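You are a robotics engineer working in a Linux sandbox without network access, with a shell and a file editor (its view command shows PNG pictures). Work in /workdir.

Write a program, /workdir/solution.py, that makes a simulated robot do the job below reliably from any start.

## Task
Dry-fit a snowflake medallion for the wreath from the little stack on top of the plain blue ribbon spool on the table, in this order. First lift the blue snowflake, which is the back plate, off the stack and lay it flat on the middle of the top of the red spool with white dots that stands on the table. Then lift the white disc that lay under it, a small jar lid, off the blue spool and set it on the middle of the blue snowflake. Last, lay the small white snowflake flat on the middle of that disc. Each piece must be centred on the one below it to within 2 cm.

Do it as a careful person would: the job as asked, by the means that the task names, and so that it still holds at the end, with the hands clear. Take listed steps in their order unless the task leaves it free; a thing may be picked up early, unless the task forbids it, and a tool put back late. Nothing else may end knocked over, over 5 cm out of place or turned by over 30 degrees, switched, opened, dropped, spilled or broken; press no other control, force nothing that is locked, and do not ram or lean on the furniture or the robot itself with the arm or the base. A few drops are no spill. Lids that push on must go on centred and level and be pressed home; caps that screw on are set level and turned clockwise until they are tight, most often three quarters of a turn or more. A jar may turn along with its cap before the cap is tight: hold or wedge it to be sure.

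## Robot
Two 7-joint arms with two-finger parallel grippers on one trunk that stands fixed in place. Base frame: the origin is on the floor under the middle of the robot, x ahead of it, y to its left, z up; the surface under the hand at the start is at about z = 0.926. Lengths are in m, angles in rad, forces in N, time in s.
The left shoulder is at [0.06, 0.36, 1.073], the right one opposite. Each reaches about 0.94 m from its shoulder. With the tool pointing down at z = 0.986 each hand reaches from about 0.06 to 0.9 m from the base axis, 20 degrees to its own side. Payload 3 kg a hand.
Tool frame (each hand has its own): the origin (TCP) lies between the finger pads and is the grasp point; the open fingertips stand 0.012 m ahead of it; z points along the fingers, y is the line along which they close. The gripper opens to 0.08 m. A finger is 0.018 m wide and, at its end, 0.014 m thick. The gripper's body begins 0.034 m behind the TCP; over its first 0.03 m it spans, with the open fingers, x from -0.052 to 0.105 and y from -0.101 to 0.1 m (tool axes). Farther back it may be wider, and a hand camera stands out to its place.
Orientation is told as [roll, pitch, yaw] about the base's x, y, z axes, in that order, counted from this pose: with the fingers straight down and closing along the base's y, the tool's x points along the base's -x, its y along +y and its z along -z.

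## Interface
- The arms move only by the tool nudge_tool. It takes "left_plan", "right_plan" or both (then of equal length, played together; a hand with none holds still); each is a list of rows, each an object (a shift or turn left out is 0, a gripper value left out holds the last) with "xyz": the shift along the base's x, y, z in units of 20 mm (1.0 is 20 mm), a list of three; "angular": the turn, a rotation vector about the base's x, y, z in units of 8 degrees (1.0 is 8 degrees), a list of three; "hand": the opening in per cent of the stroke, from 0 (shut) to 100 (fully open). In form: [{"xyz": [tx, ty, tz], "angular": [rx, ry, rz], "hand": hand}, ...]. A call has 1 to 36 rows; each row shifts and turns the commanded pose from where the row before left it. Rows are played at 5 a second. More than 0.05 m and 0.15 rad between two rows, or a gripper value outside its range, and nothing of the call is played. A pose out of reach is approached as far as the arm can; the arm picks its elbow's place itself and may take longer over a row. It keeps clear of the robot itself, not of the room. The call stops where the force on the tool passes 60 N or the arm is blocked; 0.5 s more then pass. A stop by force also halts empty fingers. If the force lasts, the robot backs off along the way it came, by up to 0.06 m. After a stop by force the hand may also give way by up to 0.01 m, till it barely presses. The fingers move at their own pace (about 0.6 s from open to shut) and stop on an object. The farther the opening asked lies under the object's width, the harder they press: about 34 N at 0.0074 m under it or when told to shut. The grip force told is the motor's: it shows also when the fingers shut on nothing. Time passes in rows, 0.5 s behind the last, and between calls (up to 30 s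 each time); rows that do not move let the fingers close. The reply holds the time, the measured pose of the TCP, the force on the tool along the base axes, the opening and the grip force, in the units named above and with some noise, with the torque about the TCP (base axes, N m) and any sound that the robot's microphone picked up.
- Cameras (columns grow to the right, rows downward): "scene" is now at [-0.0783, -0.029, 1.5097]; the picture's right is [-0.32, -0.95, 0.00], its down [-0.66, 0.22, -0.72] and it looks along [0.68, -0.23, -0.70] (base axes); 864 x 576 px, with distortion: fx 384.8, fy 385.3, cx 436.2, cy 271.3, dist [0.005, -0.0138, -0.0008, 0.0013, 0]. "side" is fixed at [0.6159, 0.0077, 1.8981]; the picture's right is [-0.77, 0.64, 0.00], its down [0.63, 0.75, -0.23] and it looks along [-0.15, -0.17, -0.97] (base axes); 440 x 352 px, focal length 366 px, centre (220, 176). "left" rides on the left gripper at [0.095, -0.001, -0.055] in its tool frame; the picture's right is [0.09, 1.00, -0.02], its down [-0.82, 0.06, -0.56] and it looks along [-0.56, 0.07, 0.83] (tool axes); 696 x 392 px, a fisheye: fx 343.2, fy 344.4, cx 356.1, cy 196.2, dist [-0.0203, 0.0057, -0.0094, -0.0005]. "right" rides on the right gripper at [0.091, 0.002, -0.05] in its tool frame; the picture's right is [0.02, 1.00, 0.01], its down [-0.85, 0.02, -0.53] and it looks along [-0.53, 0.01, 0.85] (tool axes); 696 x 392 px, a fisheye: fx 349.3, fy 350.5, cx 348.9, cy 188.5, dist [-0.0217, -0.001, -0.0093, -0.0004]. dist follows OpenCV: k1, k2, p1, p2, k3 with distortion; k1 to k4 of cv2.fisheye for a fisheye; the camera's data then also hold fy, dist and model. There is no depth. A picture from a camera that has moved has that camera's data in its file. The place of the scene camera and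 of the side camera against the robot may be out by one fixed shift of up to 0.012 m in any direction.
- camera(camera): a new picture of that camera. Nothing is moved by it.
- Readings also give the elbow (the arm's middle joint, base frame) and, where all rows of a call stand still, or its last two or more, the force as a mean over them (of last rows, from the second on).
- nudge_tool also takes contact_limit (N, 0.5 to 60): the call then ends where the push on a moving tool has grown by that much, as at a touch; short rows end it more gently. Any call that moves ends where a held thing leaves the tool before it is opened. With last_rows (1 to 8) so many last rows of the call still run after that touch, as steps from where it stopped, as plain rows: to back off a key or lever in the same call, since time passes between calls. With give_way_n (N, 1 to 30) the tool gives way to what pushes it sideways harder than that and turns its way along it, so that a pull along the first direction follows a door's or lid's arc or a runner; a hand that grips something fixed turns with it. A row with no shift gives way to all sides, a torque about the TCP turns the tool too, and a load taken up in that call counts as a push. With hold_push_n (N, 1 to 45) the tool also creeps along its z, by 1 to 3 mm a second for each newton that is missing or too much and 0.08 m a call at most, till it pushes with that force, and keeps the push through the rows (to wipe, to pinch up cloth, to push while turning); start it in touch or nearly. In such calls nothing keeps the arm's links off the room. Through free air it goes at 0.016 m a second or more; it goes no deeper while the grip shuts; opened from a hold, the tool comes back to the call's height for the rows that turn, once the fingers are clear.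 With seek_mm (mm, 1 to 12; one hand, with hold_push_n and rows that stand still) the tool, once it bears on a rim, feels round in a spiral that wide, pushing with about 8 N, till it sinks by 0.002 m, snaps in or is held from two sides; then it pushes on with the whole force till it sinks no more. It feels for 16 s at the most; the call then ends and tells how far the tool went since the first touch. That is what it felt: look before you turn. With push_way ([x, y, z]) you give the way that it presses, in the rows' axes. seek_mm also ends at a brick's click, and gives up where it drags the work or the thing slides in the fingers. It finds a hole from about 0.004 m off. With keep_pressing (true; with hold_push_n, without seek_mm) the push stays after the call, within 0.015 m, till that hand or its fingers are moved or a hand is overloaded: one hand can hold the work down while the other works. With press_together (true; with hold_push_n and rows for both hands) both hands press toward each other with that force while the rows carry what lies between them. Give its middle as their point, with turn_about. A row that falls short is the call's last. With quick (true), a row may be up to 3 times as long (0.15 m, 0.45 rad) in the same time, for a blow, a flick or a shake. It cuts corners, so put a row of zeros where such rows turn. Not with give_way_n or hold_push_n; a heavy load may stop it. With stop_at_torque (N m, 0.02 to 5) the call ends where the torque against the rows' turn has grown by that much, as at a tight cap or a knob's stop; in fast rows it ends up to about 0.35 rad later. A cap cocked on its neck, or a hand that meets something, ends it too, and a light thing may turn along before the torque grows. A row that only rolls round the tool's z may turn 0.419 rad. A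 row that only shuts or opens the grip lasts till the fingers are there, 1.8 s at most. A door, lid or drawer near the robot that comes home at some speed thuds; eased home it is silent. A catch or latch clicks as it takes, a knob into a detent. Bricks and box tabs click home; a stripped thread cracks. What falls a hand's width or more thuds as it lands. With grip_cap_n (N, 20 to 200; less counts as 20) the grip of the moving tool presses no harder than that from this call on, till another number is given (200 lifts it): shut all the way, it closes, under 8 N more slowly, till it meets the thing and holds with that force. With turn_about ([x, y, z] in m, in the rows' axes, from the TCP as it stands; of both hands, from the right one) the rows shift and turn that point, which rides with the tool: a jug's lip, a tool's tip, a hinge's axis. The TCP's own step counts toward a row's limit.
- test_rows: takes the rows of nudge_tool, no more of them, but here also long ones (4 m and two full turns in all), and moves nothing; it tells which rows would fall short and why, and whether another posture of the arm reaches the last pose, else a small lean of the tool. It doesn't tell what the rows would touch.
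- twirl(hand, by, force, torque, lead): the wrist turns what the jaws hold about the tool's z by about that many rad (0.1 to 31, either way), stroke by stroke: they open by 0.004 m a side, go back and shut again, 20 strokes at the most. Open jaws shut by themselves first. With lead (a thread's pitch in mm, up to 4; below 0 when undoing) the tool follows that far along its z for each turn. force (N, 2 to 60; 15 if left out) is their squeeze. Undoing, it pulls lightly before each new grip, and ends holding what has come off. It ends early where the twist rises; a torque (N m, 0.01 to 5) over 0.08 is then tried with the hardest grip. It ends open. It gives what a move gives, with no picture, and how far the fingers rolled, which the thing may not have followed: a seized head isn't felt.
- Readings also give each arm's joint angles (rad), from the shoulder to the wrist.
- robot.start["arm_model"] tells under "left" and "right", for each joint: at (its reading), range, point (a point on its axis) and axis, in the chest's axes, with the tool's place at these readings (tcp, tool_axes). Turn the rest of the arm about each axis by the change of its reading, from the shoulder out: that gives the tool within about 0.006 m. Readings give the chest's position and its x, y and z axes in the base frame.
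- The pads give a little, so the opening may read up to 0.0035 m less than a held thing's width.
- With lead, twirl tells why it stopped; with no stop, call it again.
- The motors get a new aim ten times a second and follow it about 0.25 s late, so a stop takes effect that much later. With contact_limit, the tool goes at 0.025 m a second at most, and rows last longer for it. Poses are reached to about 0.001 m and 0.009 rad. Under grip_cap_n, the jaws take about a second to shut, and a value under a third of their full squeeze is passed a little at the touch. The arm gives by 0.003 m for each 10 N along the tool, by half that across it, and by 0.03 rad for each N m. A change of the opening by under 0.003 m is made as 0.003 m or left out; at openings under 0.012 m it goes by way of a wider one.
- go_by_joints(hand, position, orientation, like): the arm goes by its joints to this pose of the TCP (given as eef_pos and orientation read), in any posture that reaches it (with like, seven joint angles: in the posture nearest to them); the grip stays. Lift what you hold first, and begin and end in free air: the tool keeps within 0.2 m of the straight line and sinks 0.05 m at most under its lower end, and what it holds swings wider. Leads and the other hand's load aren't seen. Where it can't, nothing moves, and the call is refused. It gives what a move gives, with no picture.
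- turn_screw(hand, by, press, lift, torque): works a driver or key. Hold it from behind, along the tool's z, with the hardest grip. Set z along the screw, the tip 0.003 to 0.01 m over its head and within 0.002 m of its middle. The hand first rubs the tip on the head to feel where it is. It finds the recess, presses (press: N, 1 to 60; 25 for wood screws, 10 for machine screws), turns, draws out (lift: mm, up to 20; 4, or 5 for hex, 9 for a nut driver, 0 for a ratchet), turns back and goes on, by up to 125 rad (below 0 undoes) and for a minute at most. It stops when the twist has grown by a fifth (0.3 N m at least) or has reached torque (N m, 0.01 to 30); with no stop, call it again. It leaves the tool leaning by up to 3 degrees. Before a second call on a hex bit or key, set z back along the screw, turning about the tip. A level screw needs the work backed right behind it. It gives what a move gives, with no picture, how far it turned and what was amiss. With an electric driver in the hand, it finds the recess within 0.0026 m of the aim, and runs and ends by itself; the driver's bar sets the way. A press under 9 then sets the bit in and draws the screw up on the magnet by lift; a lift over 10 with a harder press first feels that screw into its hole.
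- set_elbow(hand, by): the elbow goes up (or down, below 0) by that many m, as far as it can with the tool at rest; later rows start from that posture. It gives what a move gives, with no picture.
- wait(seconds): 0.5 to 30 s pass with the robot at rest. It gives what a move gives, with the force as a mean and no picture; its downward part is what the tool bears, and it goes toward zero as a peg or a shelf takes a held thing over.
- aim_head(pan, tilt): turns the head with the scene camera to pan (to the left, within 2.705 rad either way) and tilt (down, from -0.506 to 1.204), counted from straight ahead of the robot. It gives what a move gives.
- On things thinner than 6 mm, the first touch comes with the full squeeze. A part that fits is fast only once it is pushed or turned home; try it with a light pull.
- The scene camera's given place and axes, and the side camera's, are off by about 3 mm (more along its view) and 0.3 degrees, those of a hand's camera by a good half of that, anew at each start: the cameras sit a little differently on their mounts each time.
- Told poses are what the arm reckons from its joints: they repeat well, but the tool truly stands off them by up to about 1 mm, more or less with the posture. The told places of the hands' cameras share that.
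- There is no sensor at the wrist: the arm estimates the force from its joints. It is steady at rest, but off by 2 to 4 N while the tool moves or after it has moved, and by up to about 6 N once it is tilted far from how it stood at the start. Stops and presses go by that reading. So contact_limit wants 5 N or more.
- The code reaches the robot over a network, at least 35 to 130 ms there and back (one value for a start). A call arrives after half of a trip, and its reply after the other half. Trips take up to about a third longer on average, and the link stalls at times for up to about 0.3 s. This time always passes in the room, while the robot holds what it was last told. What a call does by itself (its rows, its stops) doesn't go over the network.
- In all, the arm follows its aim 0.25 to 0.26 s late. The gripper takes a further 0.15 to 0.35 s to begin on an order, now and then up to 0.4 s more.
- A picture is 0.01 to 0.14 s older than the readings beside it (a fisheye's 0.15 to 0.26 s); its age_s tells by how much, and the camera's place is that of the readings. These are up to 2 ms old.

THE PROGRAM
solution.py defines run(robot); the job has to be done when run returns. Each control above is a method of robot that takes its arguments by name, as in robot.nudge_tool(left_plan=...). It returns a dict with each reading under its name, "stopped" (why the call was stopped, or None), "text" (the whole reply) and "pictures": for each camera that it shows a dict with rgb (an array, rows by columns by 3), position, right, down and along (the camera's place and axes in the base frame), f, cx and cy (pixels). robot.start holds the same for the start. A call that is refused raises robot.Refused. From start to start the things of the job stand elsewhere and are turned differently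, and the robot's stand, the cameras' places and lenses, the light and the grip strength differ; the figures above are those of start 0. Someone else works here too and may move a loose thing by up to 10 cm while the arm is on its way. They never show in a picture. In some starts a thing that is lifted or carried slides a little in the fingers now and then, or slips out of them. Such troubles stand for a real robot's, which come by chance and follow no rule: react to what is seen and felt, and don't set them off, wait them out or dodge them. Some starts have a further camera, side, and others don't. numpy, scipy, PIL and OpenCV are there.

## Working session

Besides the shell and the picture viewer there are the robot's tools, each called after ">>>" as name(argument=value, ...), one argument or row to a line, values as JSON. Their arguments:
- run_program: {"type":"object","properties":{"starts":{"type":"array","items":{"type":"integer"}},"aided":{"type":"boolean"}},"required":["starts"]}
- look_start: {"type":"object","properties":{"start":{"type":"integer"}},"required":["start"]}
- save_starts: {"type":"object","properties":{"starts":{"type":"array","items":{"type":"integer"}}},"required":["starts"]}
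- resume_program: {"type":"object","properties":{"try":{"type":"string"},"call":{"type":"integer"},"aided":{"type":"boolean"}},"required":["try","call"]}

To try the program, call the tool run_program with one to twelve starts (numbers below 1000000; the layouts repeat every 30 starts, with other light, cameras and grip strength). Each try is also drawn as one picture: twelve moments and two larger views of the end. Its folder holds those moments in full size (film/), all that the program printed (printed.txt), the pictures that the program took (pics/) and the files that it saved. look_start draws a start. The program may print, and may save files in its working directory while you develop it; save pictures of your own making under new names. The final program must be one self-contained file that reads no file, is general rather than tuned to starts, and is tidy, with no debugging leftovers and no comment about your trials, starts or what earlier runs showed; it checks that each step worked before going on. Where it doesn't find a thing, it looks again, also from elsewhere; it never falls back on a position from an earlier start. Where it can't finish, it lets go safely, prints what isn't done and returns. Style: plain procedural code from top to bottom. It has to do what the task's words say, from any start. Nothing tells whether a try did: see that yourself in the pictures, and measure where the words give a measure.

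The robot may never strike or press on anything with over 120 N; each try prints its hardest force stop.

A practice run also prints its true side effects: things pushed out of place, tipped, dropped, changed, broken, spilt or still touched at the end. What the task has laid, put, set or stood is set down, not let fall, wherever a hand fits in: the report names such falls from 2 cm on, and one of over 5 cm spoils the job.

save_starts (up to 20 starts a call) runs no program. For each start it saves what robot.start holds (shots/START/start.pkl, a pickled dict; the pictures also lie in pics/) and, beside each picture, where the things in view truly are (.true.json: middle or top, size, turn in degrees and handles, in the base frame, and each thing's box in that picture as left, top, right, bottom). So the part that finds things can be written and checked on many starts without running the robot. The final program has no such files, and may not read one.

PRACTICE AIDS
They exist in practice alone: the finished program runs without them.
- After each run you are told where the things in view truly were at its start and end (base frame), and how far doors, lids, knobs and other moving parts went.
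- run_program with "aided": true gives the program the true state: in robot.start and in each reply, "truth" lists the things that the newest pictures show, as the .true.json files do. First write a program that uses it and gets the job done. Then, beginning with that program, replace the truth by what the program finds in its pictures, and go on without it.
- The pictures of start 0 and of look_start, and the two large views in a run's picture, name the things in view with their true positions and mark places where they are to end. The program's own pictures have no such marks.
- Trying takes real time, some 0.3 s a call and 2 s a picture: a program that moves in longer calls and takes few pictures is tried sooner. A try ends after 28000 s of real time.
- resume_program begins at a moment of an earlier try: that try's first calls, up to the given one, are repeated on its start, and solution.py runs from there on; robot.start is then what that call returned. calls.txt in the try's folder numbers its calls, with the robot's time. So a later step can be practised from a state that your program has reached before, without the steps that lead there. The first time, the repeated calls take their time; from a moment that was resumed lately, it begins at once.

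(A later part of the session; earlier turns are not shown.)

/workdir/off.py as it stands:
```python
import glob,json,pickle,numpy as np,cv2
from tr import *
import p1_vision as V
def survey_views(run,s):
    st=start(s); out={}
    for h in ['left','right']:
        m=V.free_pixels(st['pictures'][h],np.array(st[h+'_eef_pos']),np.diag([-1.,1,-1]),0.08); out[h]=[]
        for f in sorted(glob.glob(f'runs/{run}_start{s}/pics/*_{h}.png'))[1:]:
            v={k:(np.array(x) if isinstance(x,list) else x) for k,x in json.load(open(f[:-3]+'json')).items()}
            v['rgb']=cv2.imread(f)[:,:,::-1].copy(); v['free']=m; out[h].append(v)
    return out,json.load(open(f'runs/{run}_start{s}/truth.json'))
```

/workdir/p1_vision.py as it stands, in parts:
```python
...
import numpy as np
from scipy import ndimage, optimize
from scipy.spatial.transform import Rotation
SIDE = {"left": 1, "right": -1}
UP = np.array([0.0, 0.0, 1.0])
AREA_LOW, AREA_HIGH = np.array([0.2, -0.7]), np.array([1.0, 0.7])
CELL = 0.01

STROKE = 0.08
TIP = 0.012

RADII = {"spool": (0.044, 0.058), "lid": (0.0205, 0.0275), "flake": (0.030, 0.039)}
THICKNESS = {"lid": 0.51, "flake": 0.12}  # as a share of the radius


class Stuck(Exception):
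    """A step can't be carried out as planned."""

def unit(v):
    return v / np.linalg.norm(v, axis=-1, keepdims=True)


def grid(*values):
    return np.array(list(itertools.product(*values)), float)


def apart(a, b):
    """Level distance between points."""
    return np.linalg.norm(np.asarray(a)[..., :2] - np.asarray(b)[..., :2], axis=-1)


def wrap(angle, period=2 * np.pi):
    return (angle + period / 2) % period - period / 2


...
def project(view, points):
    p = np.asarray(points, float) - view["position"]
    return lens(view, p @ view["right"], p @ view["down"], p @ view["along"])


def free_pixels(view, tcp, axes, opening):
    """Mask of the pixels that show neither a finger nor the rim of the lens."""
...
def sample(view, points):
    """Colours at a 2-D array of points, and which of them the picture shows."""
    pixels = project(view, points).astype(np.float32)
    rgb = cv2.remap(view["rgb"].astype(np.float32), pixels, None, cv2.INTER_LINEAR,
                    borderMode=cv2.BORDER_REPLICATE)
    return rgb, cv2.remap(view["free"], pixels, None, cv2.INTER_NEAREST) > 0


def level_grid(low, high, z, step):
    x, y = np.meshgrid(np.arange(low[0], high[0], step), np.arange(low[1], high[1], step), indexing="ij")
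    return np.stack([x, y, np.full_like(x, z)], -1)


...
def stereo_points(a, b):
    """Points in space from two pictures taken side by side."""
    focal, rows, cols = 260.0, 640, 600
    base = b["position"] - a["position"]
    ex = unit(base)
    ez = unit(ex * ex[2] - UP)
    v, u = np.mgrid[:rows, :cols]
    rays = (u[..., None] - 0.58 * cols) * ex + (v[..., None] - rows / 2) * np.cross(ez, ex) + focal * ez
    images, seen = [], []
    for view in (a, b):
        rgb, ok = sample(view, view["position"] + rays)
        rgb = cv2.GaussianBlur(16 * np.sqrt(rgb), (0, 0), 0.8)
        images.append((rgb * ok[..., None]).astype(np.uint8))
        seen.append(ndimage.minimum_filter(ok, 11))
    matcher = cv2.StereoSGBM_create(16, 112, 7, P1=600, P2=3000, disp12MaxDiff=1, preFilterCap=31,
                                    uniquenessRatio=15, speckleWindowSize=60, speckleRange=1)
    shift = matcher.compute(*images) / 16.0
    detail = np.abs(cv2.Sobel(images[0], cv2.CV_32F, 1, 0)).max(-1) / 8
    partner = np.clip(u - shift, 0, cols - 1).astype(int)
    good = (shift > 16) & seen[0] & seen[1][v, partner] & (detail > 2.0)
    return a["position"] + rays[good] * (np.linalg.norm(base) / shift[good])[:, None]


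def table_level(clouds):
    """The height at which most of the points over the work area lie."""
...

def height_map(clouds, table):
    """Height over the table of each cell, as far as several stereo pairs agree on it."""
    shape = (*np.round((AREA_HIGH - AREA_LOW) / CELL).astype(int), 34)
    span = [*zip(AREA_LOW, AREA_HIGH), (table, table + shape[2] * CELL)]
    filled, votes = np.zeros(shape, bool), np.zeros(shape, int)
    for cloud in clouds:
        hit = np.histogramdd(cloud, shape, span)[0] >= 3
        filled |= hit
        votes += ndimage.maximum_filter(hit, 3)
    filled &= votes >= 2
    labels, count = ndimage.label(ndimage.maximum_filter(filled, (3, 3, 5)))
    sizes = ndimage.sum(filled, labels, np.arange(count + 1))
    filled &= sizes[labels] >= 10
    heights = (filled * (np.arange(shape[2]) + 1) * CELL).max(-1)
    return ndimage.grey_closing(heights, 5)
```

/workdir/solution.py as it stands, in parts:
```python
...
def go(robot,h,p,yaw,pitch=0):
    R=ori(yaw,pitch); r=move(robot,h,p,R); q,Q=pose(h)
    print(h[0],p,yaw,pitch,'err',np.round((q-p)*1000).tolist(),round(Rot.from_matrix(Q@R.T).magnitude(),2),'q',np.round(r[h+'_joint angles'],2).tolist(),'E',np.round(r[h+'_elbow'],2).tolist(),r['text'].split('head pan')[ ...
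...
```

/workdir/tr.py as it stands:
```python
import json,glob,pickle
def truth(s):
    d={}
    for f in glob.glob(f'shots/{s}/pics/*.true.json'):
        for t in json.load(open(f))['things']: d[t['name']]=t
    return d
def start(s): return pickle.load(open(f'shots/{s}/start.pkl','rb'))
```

```bash
cd /workdir; python3 - <<'E'
s=open('p1_vision.py').read()
s=s.replace('''    detail = np.abs(cv2.Sobel(images[0], cv2.CV_32F, 1, 0)).max(-1) / 8
''','''    across = np.abs(cv2.Sobel(images[0], cv2.CV_32F, 1, 0)).max(-1) / 8
    along = np.abs(cv2.Sobel(images[0], cv2.CV_32F, 0, 1)).max(-1) / 8
    detailed = (across > 2.0) & (cv2.blur(across, (5, 5)) > 0.4 * cv2.blur(along, (5, 5)))
''').replace("& (detail > 2.0)","& detailed")
i=s.index('def height_map')
s=s[:i]+'''def height_map(clouds, table, spools):
    """Height over the table of all but the spools, as far as several stereo pairs agree on it."""
    shape = (*np.round((AREA_HIGH - AREA_LOW) / CELL).astype(int), 34)
    span = [*zip(AREA_LOW, AREA_HIGH), (table, table + shape[2] * CELL)]
    filled, votes = np.zeros(shape, bool), np.zeros(shape, int)
    for cloud in clouds:
        keep = cloud[:, 2] > table + 0.03
        for spool in spools:
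            keep &= apart(cloud, spool["at"]) > spool["radius"] + 0.025
        hit = np.histogramdd(cloud[keep], shape, span)[0] >= 3
        filled |= hit
        votes += ndimage.maximum_filter(hit, 3)
    filled &= votes >= 2
    labels, count = ndimage.label(ndimage.maximum_filter(filled, (3, 3, 5)))
    sizes = ndimage.sum(filled, labels, np.arange(count + 1))
    support = ndimage.maximum(votes * filled, labels, np.arange(count + 1))
    filled &= ((sizes >= 6) & (support >= 3) | (sizes >= 40))[labels]
    heights = ndimage.grey_closing((filled * (np.arange(shape[2]) + 1) * CELL).max(-1), 5)
    # Plain sloping sides give no stereo points, so whatever is tall gets a wide foot.
    tall = heights > 0.095
    foot = 0.09 - 1.3 * CELL * ndimage.distance_transform_edt(~tall) if tall.any() else 0.0
    return np.maximum(heights, foot)


# ---------------------------------------------------------------- finding things by their outlines

def outline(shape):
    """Points and normals, as complex numbers, of the top edge of a thing of radius one."""
    if shape != "flake":
        ring = np.exp(2j * np.pi * np.arange(180) / 180)
        return ring, ring
    twig = np.exp(1j * np.radians(50))
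    edges = [(0.15 + 0.075j, 0.51 + 0.075j, 1j), (0.72 + 0.075j, 1 + 0.075j, 1j), (1, 1 + 0.07j, 1),
             (0.55 + twig * (0.08 + 0.06j), 0.55 + twig * (0.32 + 0.06j), 1j * twig),
             (0.55 + twig * (0.18 - 0.06j), 0.55 + twig * (0.32 - 0.06j), 1j * twig),
             (0.55 + twig * (0.32 - 0.05j), 0.55 + twig * (0.32 + 0.05j), twig)]
    half = np.array([(a + (b - a) * t / abs(b - a), normal)
                     for a, b, normal in edges for t in np.arange(0.015, abs(b - a), 0.03)])
    arm = np.vstack([half, half.conj()])
    whole = np.vstack([arm * np.exp(1j * np.pi / 3 * k) for k in range(6)])
    return whole[:, 0], whole[:, 1]


def behind_spools(eye, points, spools):
    """Which of the points a spool hides from the eye."""
    hidden = np.zeros(np.broadcast(eye[..., 0], points[..., 0]).shape, bool)
    for spool in spools:
        rise = spool["at"][2] - points[..., 2]
        way = (eye - points)[..., :2] * (rise / (eye - points)[..., 2])[..., None]
        to_axis = spool["at"][:2] - points[..., :2]
        t = np.clip((to_axis * way).sum(-1) / ((way * way).sum(-1) + 1e-12), 0, 1)
        hidden |= (rise > 0.02) & (apart(to_axis, way * t[..., None]) < spool["radius"] + 0.001)
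    return hidden


def edge_field(view, points, spools):
    """Edges of the picture laid on a level grid, and where the picture shows the grid.

    An edge is a complex number with twice the angle of its normal, so that it counts the same
    from dark to light and from light to dark. Its size nears one where it stands out of the grain.
    """
    rgb, seen = sample(view, points)
    seen &= ~behind_spools(view["position"], points, spools)
    if not seen.any():
        return np.zeros(seen.shape, np.complex64), seen
    step = points[1, 0, 0] - points[0, 0, 0]
    pixel = (view["position"][2] - points[0, 0, 2]) / view["f"]
    light = cv2.GaussianBlur(np.sqrt(rgb + 10), (0, 0), max(0.6, 0.8 * pixel / step))
    slope = (cv2.Scharr(light, cv2.CV_32F, 0, 1) + 1j * cv2.Scharr(light, cv2.CV_32F, 1, 0)) / 32
    power = (slope.real ** 2 + slope.imag ** 2).sum(-1)
    grain = 8 * np.percentile(power[seen], 30) + (0.05 * step / pixel) ** 2
    return ((slope ** 2).sum(-1) / (power + grain) * seen).astype(np.complex64), seen


def search(views, shape, low, high, levels, radii, step, spools=(), count=1):
    """The places between the corners low and high at which the outline fits the pictures best."""
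    border = max(radii) + 2 * step
    low, high = np.asarray(low)[:2] - border, np.asarray(high)[:2] + border
    points, normals = outline(shape)
    size = level_grid(low, high, 0, step).shape[:2]
    padded = [fft.next_fast_len(n) for n in size]
    spectra = []
    for z in levels:
        fields, seen = zip(*(edge_field(view, level_grid(low, high, z, step), spools) for view in views))
        spectra.append(fft.fft2(sum(fields) / np.maximum(sum(seen), min(len(views), 2)).astype(np.float32), padded))
    best, choice, choices = np.full(size, -1.0), np.zeros(size, int), []
    for radius, yaw in grid(radii, np.radians(np.arange(0, 60, 5)) if shape == "flake" else [0]):
        cells = points * np.exp(1j * yaw) * radius / step
        pattern = np.zeros(padded, np.complex64)
        np.add.at(pattern, (np.rint(cells.real).astype(int), np.rint(cells.imag).astype(int)),
                  (normals * np.exp(1j * yaw)) ** 2 / len(points))
        pattern = fft.fft2(pattern).conj()
        for z, spectrum in zip(levels, spectra):
            score = fft.ifft2(spectrum * pattern).real[:size[0], :size[1]]
            choice[score > best] = len(choices)
            best = np.maximum(best, score)
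            choices.append((z, radius, yaw))
    places = level_grid(low, high, 0, step)[..., :2]
    best[((places < low + border) | (places > high - border)).any(-1)] = -1
    found = []
    for _ in range(count):
        cell = np.unravel_index(np.argmax(best), size)
        z, radius, yaw = choices[choice[cell]]
        found.append({"shape": shape, "at": np.array([*places[cell], z]), "radius": radius, "yaw": yaw,
                      "slope": np.zeros(2), "score": best[cell]})
        best[apart(places, places[cell]) < radius] = -1
    return found


def on_top(thing, points):
    """Points in space for points of a thing's top face, given as in outline."""
    flat = points * thing["radius"] * np.exp(1j * thing["yaw"])
    flat = np.stack([flat.real, flat.imag], -1)
    tip = Rotation.from_rotvec([thing["slope"][1], -thing["slope"][0], 0]).as_matrix()
    return thing["at"] + flat @ tip[:, :2].T


def refine(views, thing, spools=(), free="xyzrw"):
    """Fit an outline closely. free names what may change: x, y, z, radius, yaw, and slopes a and b."""
    step, reach = 0.0006, thing["radius"] + 0.02
    plane = level_grid(thing["at"] - reach, thing["at"] + reach, thing["at"][2], step)
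    fields = [(view["position"], *edge_field(view, plane, spools, sharp=True)) for view in views]
    fields = [field for field in fields if field[2].any()]
    points, normals = outline(thing["shape"])
    scales = dict(x=0.001, y=0.001, z=0.002, r=0.0007, w=0.03, a=0.1, b=0.1)
    names = [name for name in free if name != "w" or thing["shape"] == "flake"]

    def changed(values):
        d = dict.fromkeys(scales, 0.0) | {name: value * scales[name] for name, value in zip(names, values)}
        return thing | {"at": thing["at"] + [d["x"], d["y"], d["z"]], "radius": thing["radius"] + d["r"],
                        "yaw": thing["yaw"] + d["w"], "slope": thing["slope"] + [d["a"], d["b"]]}

    def misfit(values):
        trial = changed(values)
        edge = on_top(trial, points)
        expected = (normals * np.exp(1j * trial["yaw"])).conj() ** 2
        total, shown = 0.0, 0.0
        for eye, field, seen in fields:
            laid = eye + (edge - eye) * ((plane[0, 0, 2] - eye[2]) / (edge[:, 2] - eye[2]))[:, None]
            cells = ((laid - plane[0, 0])[:, :2] / step).T
            total += (ndimage.map_coordinates(field, cells, order=1) * expected).real.mean()
        return -total

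    start = np.vstack([np.zeros(len(names)), np.eye(len(names))])
    result = optimize.minimize(misfit, start[0], method="Nelder-Mead",
                               options={"initial_simplex": start, "xatol": 0.05, "fatol": 1e-3})
    fitted = changed(result.x)
    return fitted
'''
s=s.replace("from scipy import ndimage, optimize","from scipy import fft, ndimage, optimize")
open('p1_vision.py','w').write(s)
E
cat > t3.py <<'E'
from off import *
import time
def e(t,T):
    return np.round((t['at']-[*T['centre'][:2],T['foot_top_z'][1]])*1000).tolist(),round(t['radius']*1000-T['size'][0]*500,1),round(t['score'],2)
for s in [2,3,12,13,15,18,24,9]:
    vs,T=survey_views('009',s); t=time.time(); views=vs['left']+vs['right']
    tz=T['white snowflake ornament']['foot_top_z'][0]+0.004
    sp=V.search(views,'spool',[0.3,-0.5],[0.92,0.45],tz+np.arange(0.052,0.09,0.008),np.arange(0.044,0.0581,0.002),0.0025,count=4)
    print(s,round(time.time()-t,1),[(np.round(x['at'],3).tolist(),round(x['score'],2)) for x in sp[2:]],[e(min(sp,key=lambda x:V.apart(x['at'],T[n]['centre'])),T[n]) for n in ['spare plain ribbon spool','spare dotted ribbon spool']])
    t=time.time()
    fl=V.search(views,'flake',[0.25,-0.5],[0.9,0.4],tz+np.array([-0.003,0.004,0.011]),np.array([0.97,1.03])*0.68*sp[0]['radius'],0.0015,sp[:2],count=4)
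    print('   ',round(time.time()-t,1),[(np.round(x['at'],3).tolist(),round(x['score'],2)) for x in fl],[e(min(fl,key=lambda x:V.apart(x['at'],T[n]['centre'])),T[n]) for n in ['white snowflake ornament']])
E
python3 t3.py | sed 's/np.float64//g'
```

```text
2 1.3 [([0.6, -0.498, 1.034], (0.4)), ([0.472, -0.458, 1.026], (0.31))] [([-0.0, -2.0, 1.0], (-0.5), (0.83)), ([0.0, -1.0, 1.0], (-0.5), (0.91))]
    5.1 [([0.4, -0.28, 0.971], (0.62)), ([0.562, -0.271, 0.971], (0.19)), ([0.842, -0.376, 0.971], (0.19)), ([0.656, -0.358, 0.971], (0.18))] [([-0.0, 1.0, -3.0], (0.4), (0.62))]
3 1.2 [([0.81, 0.412, 0.864], (0.36)), ([0.625, -0.458, 0.864], (0.35))] [([5.0, 1.0, -11.0], (0.5), (0.79)), ([1.0, -1.0, -3.0], (0.5), (0.72))]
    5.0 [([0.51, -0.193, 0.809], (0.42)), ([0.693, -0.093, 0.816], (0.23)), ([0.587, -0.259, 0.809], (0.16)), ([0.639, 0.173, 0.809], (0.16))] [([-2.0, -2.0, -3.0], (-0.3), (0.42))]
12 1.2 [([0.832, -0.438, 0.872], (0.37)), ([0.737, -0.456, 0.872], (0.35))] [([2.0, 0.0, -1.0], (-1.0), (0.9)), ([1.0, -0.0, -1.0], (-1.0), (0.83))]
    4.7 [([0.426, -0.126, 0.809], (0.46)), ([0.695, 0.089, 0.816], (0.29)), ([0.591, 0.245, 0.809], (0.2)), ([0.579, 0.387, 0.809], (0.18))] [([0.0, -1.0, -2.0], (0.2), (0.46))]
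13 1.1 [([0.56, 0.194, 0.893], (0.37)), ([0.807, -0.483, 0.925], (0.36))] [([2.0, -3.0, -3.0], (0.0), (0.76)), ([-1.0, -3.0, 5.0], (0.0), (0.68))]
    4.7 [([0.551, -0.061, 0.845], (0.42)), ([0.657, -0.457, 0.852], (0.19)), ([0.611, -0.094, 0.838], (0.18)), ([0.611, -0.139, 0.838], (0.18))] [([1.0, -2.0, 4.0], (-1.3), (0.42))]
15 1.1 [([0.907, -0.483, 0.876], (0.47)), ([0.78, -0.333, 0.86], (0.41))] [([-3.0, -2.0, 6.0], (-0.5), (0.81)), ([-4.0, 1.0, 6.0], (-0.5), (0.84))]
    4.7 [([0.536, -0.175, 0.804], (0.51)), ([0.699, 0.006, 0.811], (0.26)), ([0.815, -0.444, 0.804], (0.19)), ([0.672, -0.462, 0.811], (0.18))] [([-5.0, 1.0, 4.0], (0.7), (0.51))]
18 1.1 [([0.79, -0.498, 0.895], (0.31)), ([0.915, -0.333, 0.887], (0.29))] [([2.0, -3.0, 6.0], (0.5), (0.85)), ([1.0, -2.0, 6.0], (-1.5), (0.75))]
    4.6 [([0.519, 0.005, 0.823], (0.38)), ([0.732, 0.035, 0.83], (0.19)), ([0.621, 0.309, 0.823], (0.18)), ([0.617, 0.383, 0.816], (0.18))] [([3.0, -2.0, 4.0], (-0.8), (0.38))]
24 1.2 [([0.545, -0.186, 0.877], (0.36)), ([0.75, -0.398, 0.885], (0.35))] [([1.0, -2.0, 4.0], (-0.5), (0.78)), ([-2.0, 0.0, 4.0], (-0.5), (0.76))]
    4.9 [([0.498, -0.024, 0.822], (0.31)), ([0.647, 0.339, 0.822], (0.19)), ([0.651, 0.384, 0.822], (0.17)), ([0.642, 0.291, 0.822], (0.17))] [([-3.0, 2.0, -3.0], (0.6), (0.31))]
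9 1.2 [([0.547, 0.274, 0.924], (0.38)), ([0.777, -0.341, 0.892], (0.38))] [([3.0, -1.0, 4.0], (-0.5), (0.78)), ([1.0, -2.0, 4.0], (-0.5), (0.67))]
    4.6 [([0.534, -0.126, 0.837], (0.4)), ([0.896, -0.438, 0.851], (0.19)), ([0.608, 0.314, 0.837], (0.17)), ([0.608, 0.245, 0.837], (0.17))] [([-1.0, 1.0, -3.0], (0.6), (0.4))]
```

```bash
cd /workdir; python3 - <<'E'
s=open('p1_vision.py').read()
i=s.index('def search(')
s=s[:i]+'''def search(views, shape, low, high, levels, radii, step, spools=(), count=1):
    """The places between the corners low and high at which the outline fits best, count a level."""
    border = max(radii) + 2 * step
    low, high = np.asarray(low)[:2] - border, np.asarray(high)[:2] + border
    places = level_grid(low, high, 0, step)[..., :2]
    size = places.shape[:2]
    padded = [fft.next_fast_len(n) for n in size]
    spectra = []
    for z in levels:
        fields, seen = zip(*(edge_field(view, level_grid(low, high, z, step), spools) for view in views))
        shown = np.maximum(sum(seen), min(len(views), 1.5)).astype(np.float32)
        spectra.append(fft.fft2(sum(fields) / shown, padded))
    spectra = np.array(spectra)
    points, normals = outline(shape)
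    forms = grid(radii, np.radians(np.arange(0, 60, 4)) if shape == "flake" else [0])
    best, form = np.full((len(levels), *size), -1.0, np.float32), np.zeros((len(levels), *size), int)
    for index, (radius, yaw) in enumerate(forms):
        cells = points * np.exp(1j * yaw) * radius / step
        pattern = np.zeros(padded, np.complex64)
        np.add.at(pattern, (np.rint(cells.real).astype(int), np.rint(cells.imag).astype(int)),
                  (normals * np.exp(1j * yaw)) ** 2 / len(points))
        score = fft.ifft2(spectra * fft.fft2(pattern).conj()).real[:, :size[0], :size[1]]
        form[score > best] = index
        best = np.maximum(best, score)
    best[:, ((places < low + border) | (places > high - border)).any(-1)] = -1
    found = []
    for z, scores, indices in zip(levels, best, form):
        for _ in range(count):
            cell = np.unravel_index(np.argmax(scores), size)
            radius, yaw = forms[indices[cell]]
            found.append({"shape": shape, "at": np.array([*places[cell], z]), "radius": radius, "yaw": yaw,
                          "slope": np.zeros(2), "score": float(scores[cell])})
            scores[apart(places, places[cell]) < radius] = -1
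    return sorted(found, key=lambda thing: -thing["score"])


def on_top(thing, points):
    """Points in space for points of a thing's top face, given as in outline."""
    flat = points * thing["radius"] * np.exp(1j * thing["yaw"])
    tip = Rotation.from_rotvec([thing["slope"][1], -thing["slope"][0], 0]).as_matrix()
    return thing["at"] + np.stack([flat.real, flat.imag], -1) @ tip[:, :2].T


def refine(views, thing, spools, free):
    """Fit an outline closely. free names what may change: x, y, z, radius, yaw (w), slopes (a, b).

    The result tells how many of the pictures show the outline, and its score in the worst of them.
    """
    step, reach = 0.0007, thing["radius"] + 0.02
    plane = level_grid(thing["at"] - reach, thing["at"] + reach, thing["at"][2], step)
    fields = [(view["position"], *edge_field(view, plane, spools)) for view in views]
    points, normals = outline(thing["shape"])
    scales = dict(x=0.001, y=0.001, z=0.002, r=0.0007, w=0.03, a=0.1, b=0.1)
    names = [name for name in free if name != "w" or thing["shape"] == "flake"]

    def changed(values):
        d = dict.fromkeys(scales, 0.0) | {name: value * scales[name] for name, value in zip(names, values)}
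        return thing | {"at": thing["at"] + [d["x"], d["y"], d["z"]], "radius": thing["radius"] + d["r"],
                        "yaw": thing["yaw"] + d["w"], "slope": thing["slope"] + [d["a"], d["b"]]}

    def agreement(trial):
        edge = on_top(trial, points)
        expected = (normals * np.exp(1j * trial["yaw"])).conj() ** 2
        for eye, field, seen in fields:
            laid = eye + (edge - eye) * ((plane[0, 0, 2] - eye[2]) / (edge[:, 2] - eye[2]))[:, None]
            cells = ((laid - plane[0, 0])[:, :2] / step).T
            yield ((ndimage.map_coordinates(field, cells, order=1) * expected).real.mean(),
                   ndimage.map_coordinates(seen, cells, order=0).mean())

    values = np.zeros(len(names))
    for _ in range(2):
        simplex = np.vstack([values, values + np.eye(len(names))])
        values = optimize.minimize(lambda v: -sum(fit for fit, _ in agreement(changed(v))), values,
                                   method="Nelder-Mead",
                                   options={"initial_simplex": simplex, "xatol": 0.05, "fatol": 1e-3}).x
    fitted = changed(values)
    scores = [fit / shown for fit, shown in agreement(fitted) if shown > 0.4]
    return fitted | {"score": min(scores, default=0.0), "shown_by": len(scores)}


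def colours(view, points, spools=()):
    """The colours of those points that the picture shows."""
    rgb, seen = sample(view, points[None])
    return rgb[0][seen[0] & ~behind_spools(view["position"], points, spools)] + 4


def looks_like(views, thing, name, spools):
    """Whether the colours inside an outline are those of the named thing."""
    votes = []
    for view in views:
        if thing["shape"] == "spool":
            rim = on_top(thing, 0.95 * outline("spool")[0][::3])
            rim = rim[(unit(view["position"] - rim) * unit(rim - thing["at"])).sum(-1) > 0.12]
            points = np.vstack([rim - UP * thing["radius"] * depth for depth in (0.5, 0.7, 0.9, 1.1)])
        else:
            rays = np.exp(1j * np.pi / 3 * np.arange(0, 6, 1 if thing["shape"] == "flake" else 0.25))
            points = on_top(thing, np.outer(rays, np.linspace(0.1, 0.8, 8)).ravel())
        rgb = colours(view, points, () if thing["shape"] == "spool" else spools) if len(points) else []
        if len(rgb) < 20:
            continue
        red, green, blue = np.log(rgb / view["white"]).T
        pale = (np.abs(blue - red) < 0.28) & (np.abs(green - red) < 0.28) & (green > -1.2)
        votes.append({"red spool": (red - green > 0.6) & (red - blue > 0.6),
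                      "blue spool": (blue - red > 0.4) & (blue - green > 0.25),
                      "blue snowflake": (blue - red > 0.28) & (green - red > 0.12),
                      "lid": pale & (np.abs(green - np.median(green)) < 0.3),
                      "white snowflake": pale}[name].mean())
    if thing["shape"] == "spool":
        return max(votes, default=0) > 0.3
    return max(votes, default=0) > 0.5 if name == "blue snowflake" else min(votes, default=0) > 0.75
'''
s=s.replace('''RADII = {''','''SHAPE = {"red spool": "spool", "blue spool": "spool",
         "blue snowflake": "flake", "lid": "lid", "white snowflake": "flake"}
SPOOLS = ["red spool", "blue spool"]
PIECES = ["blue snowflake", "lid", "white snowflake"]
RADII = {''')
open('p1_vision.py','w').write(s)
E
cat > p2_motion.py <<'E'


# ---------------------------------------------------------------- reach and clearance

def tool_axes(poses):
    """The tool's x, y and z axes as rows."""
    c, s, cl, sl = np.cos(poses[..., 3]), np.sin(poses[..., 3]), np.cos(poses[..., 4]), np.sin(poses[..., 4])
    return np.stack([np.stack([-c * cl, -s * cl, sl], -1), np.stack([-s, c, 0 * c], -1),
                     np.stack([-c * sl, -s * sl, -cl], -1)], -2)


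def bearing(job, hand, points):
    """The direction in which points lie from a shoulder."""
    way = points[..., :2] - job["shoulder"][hand][:2]
    return np.arctan2(way[..., 1], way[..., 0])


def posture(job, hand, poses):
    """Wrist, forearm direction and inner side of the arm with its elbow up, and its strain.

    The strain is zero in an easy posture and over one in a posture that is out of bounds.
    """
    shoulder, axes = job["shoulder"][hand], tool_axes(poses)
    fingers = axes[:, 2]
    knuckle = poses[:, :3] - HAND_LENGTH * fingers
    forearm = knuckle - shoulder
    for _ in range(3):
        outward = unit(forearm - fingers * (forearm * fingers).sum(-1, keepdims=True))
        wrist = knuckle - WRIST_OFFSET * outward
        span = np.linalg.norm(wrist - shoulder, axis=-1, keepdims=True)
        line = (wrist - shoulder) / span
        above = unit(UP - line * line[:, 2:])
        foot = np.clip((span ** 2 + UPPER_ARM ** 2 - FOREARM ** 2) / (2 * span), -UPPER_ARM, UPPER_ARM)
        dip = np.arctan2(np.sqrt(UPPER_ARM ** 2 - foot ** 2), span - foot) + FOREARM_CRANK
        forearm = line * np.cos(dip) - above * np.sin(dip)
    rough = poses[:, 3] - bearing(job, hand, poses)
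    twist = np.arctan2(-(outward * axes[:, 1]).sum(-1), -(outward * axes[:, 0]).sum(-1))
    twist = SIDE[hand] * (rough + wrap(twist - rough))
    bend = np.arccos((forearm * fingers).sum(-1))
    low, high = job["twist range"][hand]
    strain = np.max([(span[:, 0] - 0.66) / 0.042, (0.28 - span[:, 0]) / 0.055, (0.7 - bend) / 0.4,
                     (bend - 2.4) / 0.4, (twist - high + 0.55) / 0.4, (low + 0.55 - twist) / 0.4, 0 * bend], 0)
    return wrist, forearm, SIDE[hand] * np.cross(line, above), strain


def room(job, points):
    """Distance from points to the nearest thing on the height map."""
    cells = (points - [*AREA_LOW, job["table"]]) / CELL - 0.5
    return ndimage.map_coordinates(job["room"], np.moveaxis(cells, -1, 0), order=1, mode="nearest")


def clearance(job, hand, poses):
    """For each pose: the gap to the height map, the gap to the table and the stacks, and the strain."""
    wrist, forearm, inner, strain = posture(job, hand, poses)
    balls = np.vstack([HAND_BALLS, LOAD_BALLS]) if job["held"] else HAND_BALLS
    centres = np.concatenate([poses[:, None, :3] + balls[:, :3] @ tool_axes(poses),
                              wrist[:, None] - ARM_BALLS[:, :1] * forearm[:, None]
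                              + ARM_BALLS[:, 1:2] * inner[:, None]], 1)
    radii = np.concatenate([balls[:, 3], ARM_BALLS[:, 2]])
    work = centres[..., 2] - job["table"] - 0.01
    for spool in spools_of(job):
        beside = np.maximum(apart(centres, spool["at"]) - spool["radius"], 0)
        over = np.maximum(centres[..., 2] - spool["at"][2] - STACK_HEIGHT, 0)
        work = np.minimum(work, np.hypot(beside, over))
    return (room(job, centres) - radii).min(1), (work - radii).min(1), strain


def discomfort(gap, strain):
    """What a pose costs for being near an obstacle or near the arm's bounds."""
    cost = 4 * np.clip(1 - gap / 0.06, 0, None) ** 2 + 0.5 * strain ** 2
    return np.where((gap < 0.003) | (strain > 1), np.inf, cost)


def lowest(job, hand, poses, margin):
    """The TCP height at which each pose, let down, meets the table or a spool widened by margin."""
    camera = job["mount"][hand][0] + np.vstack([grid((-0.012, 0.0), (-0.014, 0, 0.014), (0.002,)),
                                                grid((0.016,), (-0.014, 0, 0.014), (-0.007,))])
    points = np.vstack([UNDERSIDE, camera]) @ tool_axes(poses)
    ground = np.full(points.shape[:2], job["table"])
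    for spool in spools_of(job):
        ground[apart(points + poses[:, None, :3], spool["at"]) < spool["radius"] + margin] = spool["at"][2]
    return (ground - points[..., 2]).max(1)


def spools_of(job):
    return [job["things"][name] for name in SPOOLS if name in job["things"]]


# ---------------------------------------------------------------- moving

def pose_of(job, hand):
    at = np.array(job["now"][hand + "_eef_pos"])
    _, lean, yaw = job["now"][hand + "_orientation"]
    rough = bearing(job, hand, at) + SIDE[hand] * job["now"][hand + "_joint angles"][6]
    return np.array([*at, rough + wrap(yaw - rough), lean])


def at_height(poses, z):
    poses = np.array(poses, float)
    poses[..., 2] = z
    return poses


def steps(start, goal, pace):
    """How many rows it takes from one pose to another."""
    change = goal - start
    return int(np.ceil(max(np.linalg.norm(change[:3]) / pace, np.linalg.norm(change[3:]) / 0.12, 1e-6)))


def between(waypoints, pace):
    """Poses along the waypoints, pace apart at most, without the first."""
    return np.vstack([np.linspace(a, b, steps(a, b, pace) + 1)[1:] for a, b in zip(waypoints, waypoints[1:])])


def follow(job, paths, **options):
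    """Play the hands' lists of poses and let the arms settle. Tells whether they got to the end."""
    rows = {}
    for hand, poses in paths.items():
        now = job["now"][hand + "_orientation"]
        rolls = np.linspace(now[0], 0, len(poses) + 1)[1:]
        turns = Rotation.from_euler("xyz", np.vstack([now, np.c_[rolls, poses[:, 4], poses[:, 3]]]))
        shifts = np.diff(np.vstack([job["now"][hand + "_eef_pos"], poses[:, :3]]), axis=0) / 0.02
        turns = (turns[1:] * turns[:-1].inv()).as_rotvec(degrees=True) / 8
        rows[hand] = [{"xyz": s.tolist(), "angular": t.tolist()} for s, t in zip(shifts, turns)] + [{}, {}]
    for first in range(0, len(rows[hand]), 36):
        plans = {hand + "_plan": plan[first:first + 36] for hand, plan in rows.items()}
        job["now"] = job["robot"].nudge_tool(**plans, **options)
        if job["now"]["stopped"]:
            return False
    return True


def route(job, hand, start, goal):
    """The shortest of many ways to the goal that keeps clear and in reach."""
    ways = [[start, goal]]
    floor = max(start[2], goal[2])
    for z, pull_start, pull_goal in grid(np.arange(floor, max(floor, job["table"] + 0.4) + 0.01, 0.04),
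                                         (0, 0.06, 0.15), (0, 0.06, 0.15)):
        raised = at_height([start, goal], z)
        raised[:, :2] += unit(job["shoulder"][hand][:2] - raised[:, :2]) * [[pull_start], [pull_goal]]
        ways.append([start, *raised, goal])
    random = np.random.default_rng(0)
    for _ in range(400):
        detour = np.linspace(start, goal, 4)[1:3] + random.normal(size=(2, 5)) * [0.09, 0.09, 0.07, 0.5, 0.15]
        ways.append([start, *detour, goal])
    ends = clearance(job, hand, np.array([start, goal]))
    wanted_gap, wanted_work = min(0.04, ends[0].min() - 0.003), min(0.012, ends[1].min() - 0.002)
    strain_limit = max(1.05, ends[2].max() + 0.02)
    best, best_gap = None, min(0.003, wanted_gap)
    for way in sorted(ways, key=lambda way: len(between(way, 0.01)) + 12 * (len(way) > 2)):
        gap, work, strain = clearance(job, hand, between(way, 0.01))
        if work.min() >= wanted_work and strain.max() <= strain_limit and gap.min() > best_gap:
            best, best_gap = way, gap.min()
            if best_gap >= wanted_gap:
                break
    if best is None:
        raise Stuck("no clear way for the %s hand" % hand)
    return best


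def check_load(job, hand):
    """Raise if the piece in the hand is gone; it is then looked for under the hand."""
    name = job["held"]
    if name and job["now"][hand + "_opening"] < 0.02:
        job["held"] = None
        job["things"][name]["at"] = np.array([*pose_of(job, hand)[:2], job["table"]])
        raise Stuck("the %s slipped out of the fingers" % name)


def travel(job, hand, goal):
    """Go to a pose in free air, after the other hand has made room."""
    if job["hand"] not in (None, hand):
        park(job)
    job["hand"] = hand
    for _ in range(3):
        way = route(job, hand, pose_of(job, hand), goal)
        arrived = follow(job, {hand: between(way, 0.02 if job["held"] else 0.03)})
        check_load(job, hand)
        if not arrived:
            raise Stuck("the %s hand was stopped on its way: %s" % (hand, job["now"]["stopped"]))
        miss = np.abs(pose_of(job, hand) - goal)
        if miss[:3].max() < 0.005 and miss[3:].max() < 0.04:
            return
    raise Stuck("the %s hand falls short of its goal" % hand)


def parking(job, hand):
    return np.array([0.45, SIDE[hand] * 0.53, job["high"], 0.0, 0.0])


def park(job):
    if job["hand"]:
        travel(job, job["hand"], parking(job, job["hand"]))
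        job["hand"] = None


def slide(job, hand, goal, pace=0.01):
    """Go in a straight line."""
    return follow(job, {hand: between([pose_of(job, hand), goal], pace)})


def lower(job, hand, goal, early):
    """Go down to the goal or to a touch, and tell whether there was one.

    A stop above the height early is tried again with more force, as the force reading wanders.
    """
    for limit in (6, 8, 10):
        start = pose_of(job, hand)
        slow = at_height(goal, np.clip(early + 0.004, goal[2], max(start[2], goal[2])))
        poses = np.vstack([between([start, at_height(goal, start[2]), slow], 0.005), between([slow, goal], 0.0015)])
        touched = not follow(job, {hand: poses}, contact_limit=limit)
        check_load(job, hand)
        z = pose_of(job, hand)[2]
        if not touched or z < early or (limit > 6 and z > start[2] - 0.001):
            break
    return touched


def set_opening(job, hand, width):
    rows = [{"hand": float(np.clip(100 * width / STROKE, 0, 100))}, {}, {}, {}]
    job["now"] = job["robot"].nudge_tool(**{hand + "_plan": rows})
    return job["now"][hand + "_opening"]
E
python3 - <<'E'
s=open('/workdir/p1_vision.py').read()
s=s.replace('''STROKE = 0.08
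TIP = 0.012
''','''STROKE, TIP = 0.08, 0.012
UPPER_ARM, FOREARM, FOREARM_CRANK, WRIST_OFFSET, HAND_LENGTH = 0.3266, 0.3928, 0.2116, 0.088, 0.207
# Balls that cover the hand and its load (tool x, y, z, radius) and the arm (back from the wrist, inward, radius).
HAND_BALLS = np.array(
    [(0, y, z, r) for y in (-0.047, 0.047) for z, r in ((0.001, 0.012), (-0.02, 0.017))]
    + [(0, y, z, r) for y in (-0.08, -0.04, 0, 0.04, 0.08) for z, r in ((-0.056, 0.027), (-0.092, 0.034))]
    + [(-0.036, 0, -0.062, 0.019), (0.093, 0, -0.069, 0.022), (0.06, 0, -0.087, 0.018),
       (0, 0, -0.14, 0.07), (0, 0, -0.18, 0.055), (0, 0, -0.22, 0.06)])
LOAD_BALLS = np.array([(x, y, 0.008, 0.016) for x in (-0.022, 0, 0.022) for y in (-0.02, 0.02)])
ARM_BALLS = np.array([(0, 0, 0.06), (0, 0.07, 0.055), (0.07, 0.09, 0.045), (0.14, 0.065, 0.05),
                      (0.21, 0.015, 0.062), (0.29, 0, 0.062), (0.37, 0, 0.065)])
# Points of the hand's underside in tool axes: fingers, body, and the spur opposite the camera.
UNDERSIDE = np.array(
    [(x, y * side, z) for x in (-0.009, 0.009) for y in (0.03, 0.04, 0.054) for side in (-1, 1) for z in (TIP, -0.01)]
    + [(x, y, -0.025) for x in (-0.011, 0.011) for y in (-0.066, 0.066)]
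    + [(x * side, y, z) for x, z in ((0.017, -0.034), (0.02, -0.04), (0.021, -0.055), (0.024, -0.07))
       for side in (-1, 1) for y in np.linspace(-0.102, 0.102, 15)]
    + [(x, y, -0.045) for x in np.linspace(-0.02, -0.052, 9) for y in (-0.016, 0, 0.016)])
''').replace('''THICKNESS = {"lid": 0.51, "flake": 0.12}  # as a share of the radius
''','''THICKNESS = {"lid": 0.51, "flake": 0.12}  # as a share of the radius
STACK_HEIGHT = 0.025
GOOD_FIT = {"spool": 0.5, "lid": 0.35, "flake": 0.3}
NEAR, FAR = 0.18, 0.32  # viewing distances for measuring and for searching
''')
open('/workdir/p1_vision.py','w').write(s)
E
cat > p3_job.py <<'E'


# ---------------------------------------------------------------- looking

def picture(job, hand):
    view = dict(job["robot"].camera(camera=hand)["pictures"][hand])
    pose = pose_of(job, hand)
    view["free"] = free_pixels(view, pose[:3], tool_axes(pose), job["now"][hand + "_opening"])
    view["white"] = job["white"].get(hand)
    return view


def without_load(job, hand, view):
    """The picture with the piece in the fingers masked out."""
    if not job["held"]:
        return view
    pose = pose_of(job, hand)
    ring = 0.04 * outline("lid")[0][::15]
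    ring = np.vstack([np.c_[ring.real, ring.imag, np.full(len(ring), z)] for z in (0.0, 0.016)])
    corners = project(view, pose[:3] + ring @ tool_axes(pose)).astype(np.int32)
    return view | {"free": cv2.fillConvexPoly(view["free"].copy(), cv2.convexHull(corners), 0)}


def survey(job):
    """Sweep both cameras over the table; find its level, the spools and what stands in the way."""
    if "room" in job:
        park(job)
    views = {hand: [] for hand in SIDE}
    for stop in range(-1, 9):
        starts = {hand: pose_of(job, hand) for hand in SIDE}
        if stop < 0:
            goals = {hand: np.array([min(p[0], 0.55), p[1], job["high"], p[3], p[4]]) for hand, p in starts.items()}
        else:
            goals = {hand: np.array([0.5, side * 0.29 + 0.06 * (stop - 4), job["high"], side * 1.3, 0.45])
                     for hand, side in SIDE.items()}
        count = max(steps(starts[hand], goals[hand], 0.03) for hand in SIDE)
        if not follow(job, {hand: np.linspace(starts[hand], goals[hand], count + 1)[1:] for hand in SIDE}):
            raise Stuck("the hands were stopped over the table: %s" % job["now"]["stopped"])
        for hand in SIDE if stop >= 0 else ():
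            views[hand].append(picture(job, hand))
    job["hand"] = "right"
    for hand in SIDE:
        pixels = np.vstack([view["rgb"][view["free"] > 0][::20] for view in views[hand]]) + 4.0
        darkest = pixels.min(1)
        job["white"][hand] = np.median(pixels[darkest >= np.percentile(darkest, 85)], 0)
        for view in views[hand]:
            view["white"] = job["white"][hand]
    clouds = [stereo_points(a, b) for hand in SIDE for a, b in zip(views[hand], views[hand][1:])]
    job["table"], job["sweep"], job["views"] = table_level(clouds), views, []
    everything = views["left"] + views["right"]
    rims = search(everything, "spool", (0.3, -0.5), (0.92, 0.45), job["table"] + np.arange(0.052, 0.09, 0.006),
                  np.arange(*RADII["spool"], 0.002), 0.0025, count=4)
    for name in SPOOLS:
        for rim in rims:
            if rim["score"] > 0.4 and looks_like(everything, rim, name, ()):
                job["things"][name] = rim
                break
    heights = height_map(clouds, job["table"], spools_of(job))
    solid = (heights[..., None] > (np.arange(70) + 0.5) * CELL) & (heights[..., None] > 0.03)
    solid[-1, 0, 0] = True
    job["room"] = (ndimage.distance_transform_edt(~solid) - 0.5) * CELL


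def viewpoints(job, hand, aim, distance, shunned):
    """Two poses whose cameras see the aim from different directions, and what they cost."""
    place, axes = job["mount"][hand]
    now = pose_of(job, hand)
    ways = np.vstack([[0, 0], grid((0.22, 0.44, 0.66), np.arange(12) * np.pi / 6)])
    yaws = bearing(job, hand, aim) + SIDE[hand] * np.arange(-3.4, 1.9, 0.4)
    index, distances, yaw, lean = grid(range(len(ways)), (distance, 1.25 * distance), yaws,
                                       (-0.2, 0, 0.2, 0.4, 0.6)).T
    slant, turn = ways[index.astype(int)].T
    ways = np.stack([np.sin(slant) * np.cos(turn), np.sin(slant) * np.sin(turn), np.cos(slant)], -1)
    eyes = aim + ways * distances[:, None]
    poses = np.c_[eyes, yaw, lean]
    poses[:, :3] -= place @ tool_axes(poses)
    right, down, _ = np.einsum("nij,nj->in", axes @ tool_axes(poses), -ways)
    framed = (np.abs(right) < 0.4) & (down > -0.24) & (down < 0.06)
    cost = (1.5 * slant ** 2 + right ** 2 + 2 * (distances / distance - 1))[framed]
    poses, eyes, ways = poses[framed], eyes[framed], ways[framed]
    gap, work, strain = clearance(job, hand, poses)
    cost += discomfort(gap - 0.01, strain) + np.where(work < 0.015, np.inf, 0)
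    ring = aim + 0.03 * np.array([(np.cos(a), np.sin(a), 0) for a in np.arange(8) * np.pi / 4])
    cost += 4 * behind_spools(eyes[:, None], ring[None], spools_of(job)).mean(1)
    sight = aim + (eyes - aim)[:, None] * np.linspace(0.3, 1, 8)[:, None]
    cost += 3 * (room(job, sight).min(1) < 0.025)
    for eye in shunned:
        cost += 0.6 * (np.linalg.norm(eyes - eye, axis=1) < 0.05)
    first = np.argmin(cost + 0.1 * np.abs(poses[:, 3] - now[3]))
    further = cost + 0.3 * np.abs(poses[:, 3] - poses[first, 3]) + np.where(ways @ ways[first] > np.cos(0.4), np.inf, 0)
    second = np.argmin(further)
    return cost[first] + further[second], hand, poses[[first, second]]


def look(job, aim, distance, shunned=()):
    """Take two pictures of a place, and note it if they show a spool somewhere new."""
    hands = [job["hand"]] if job["held"] else SIDE
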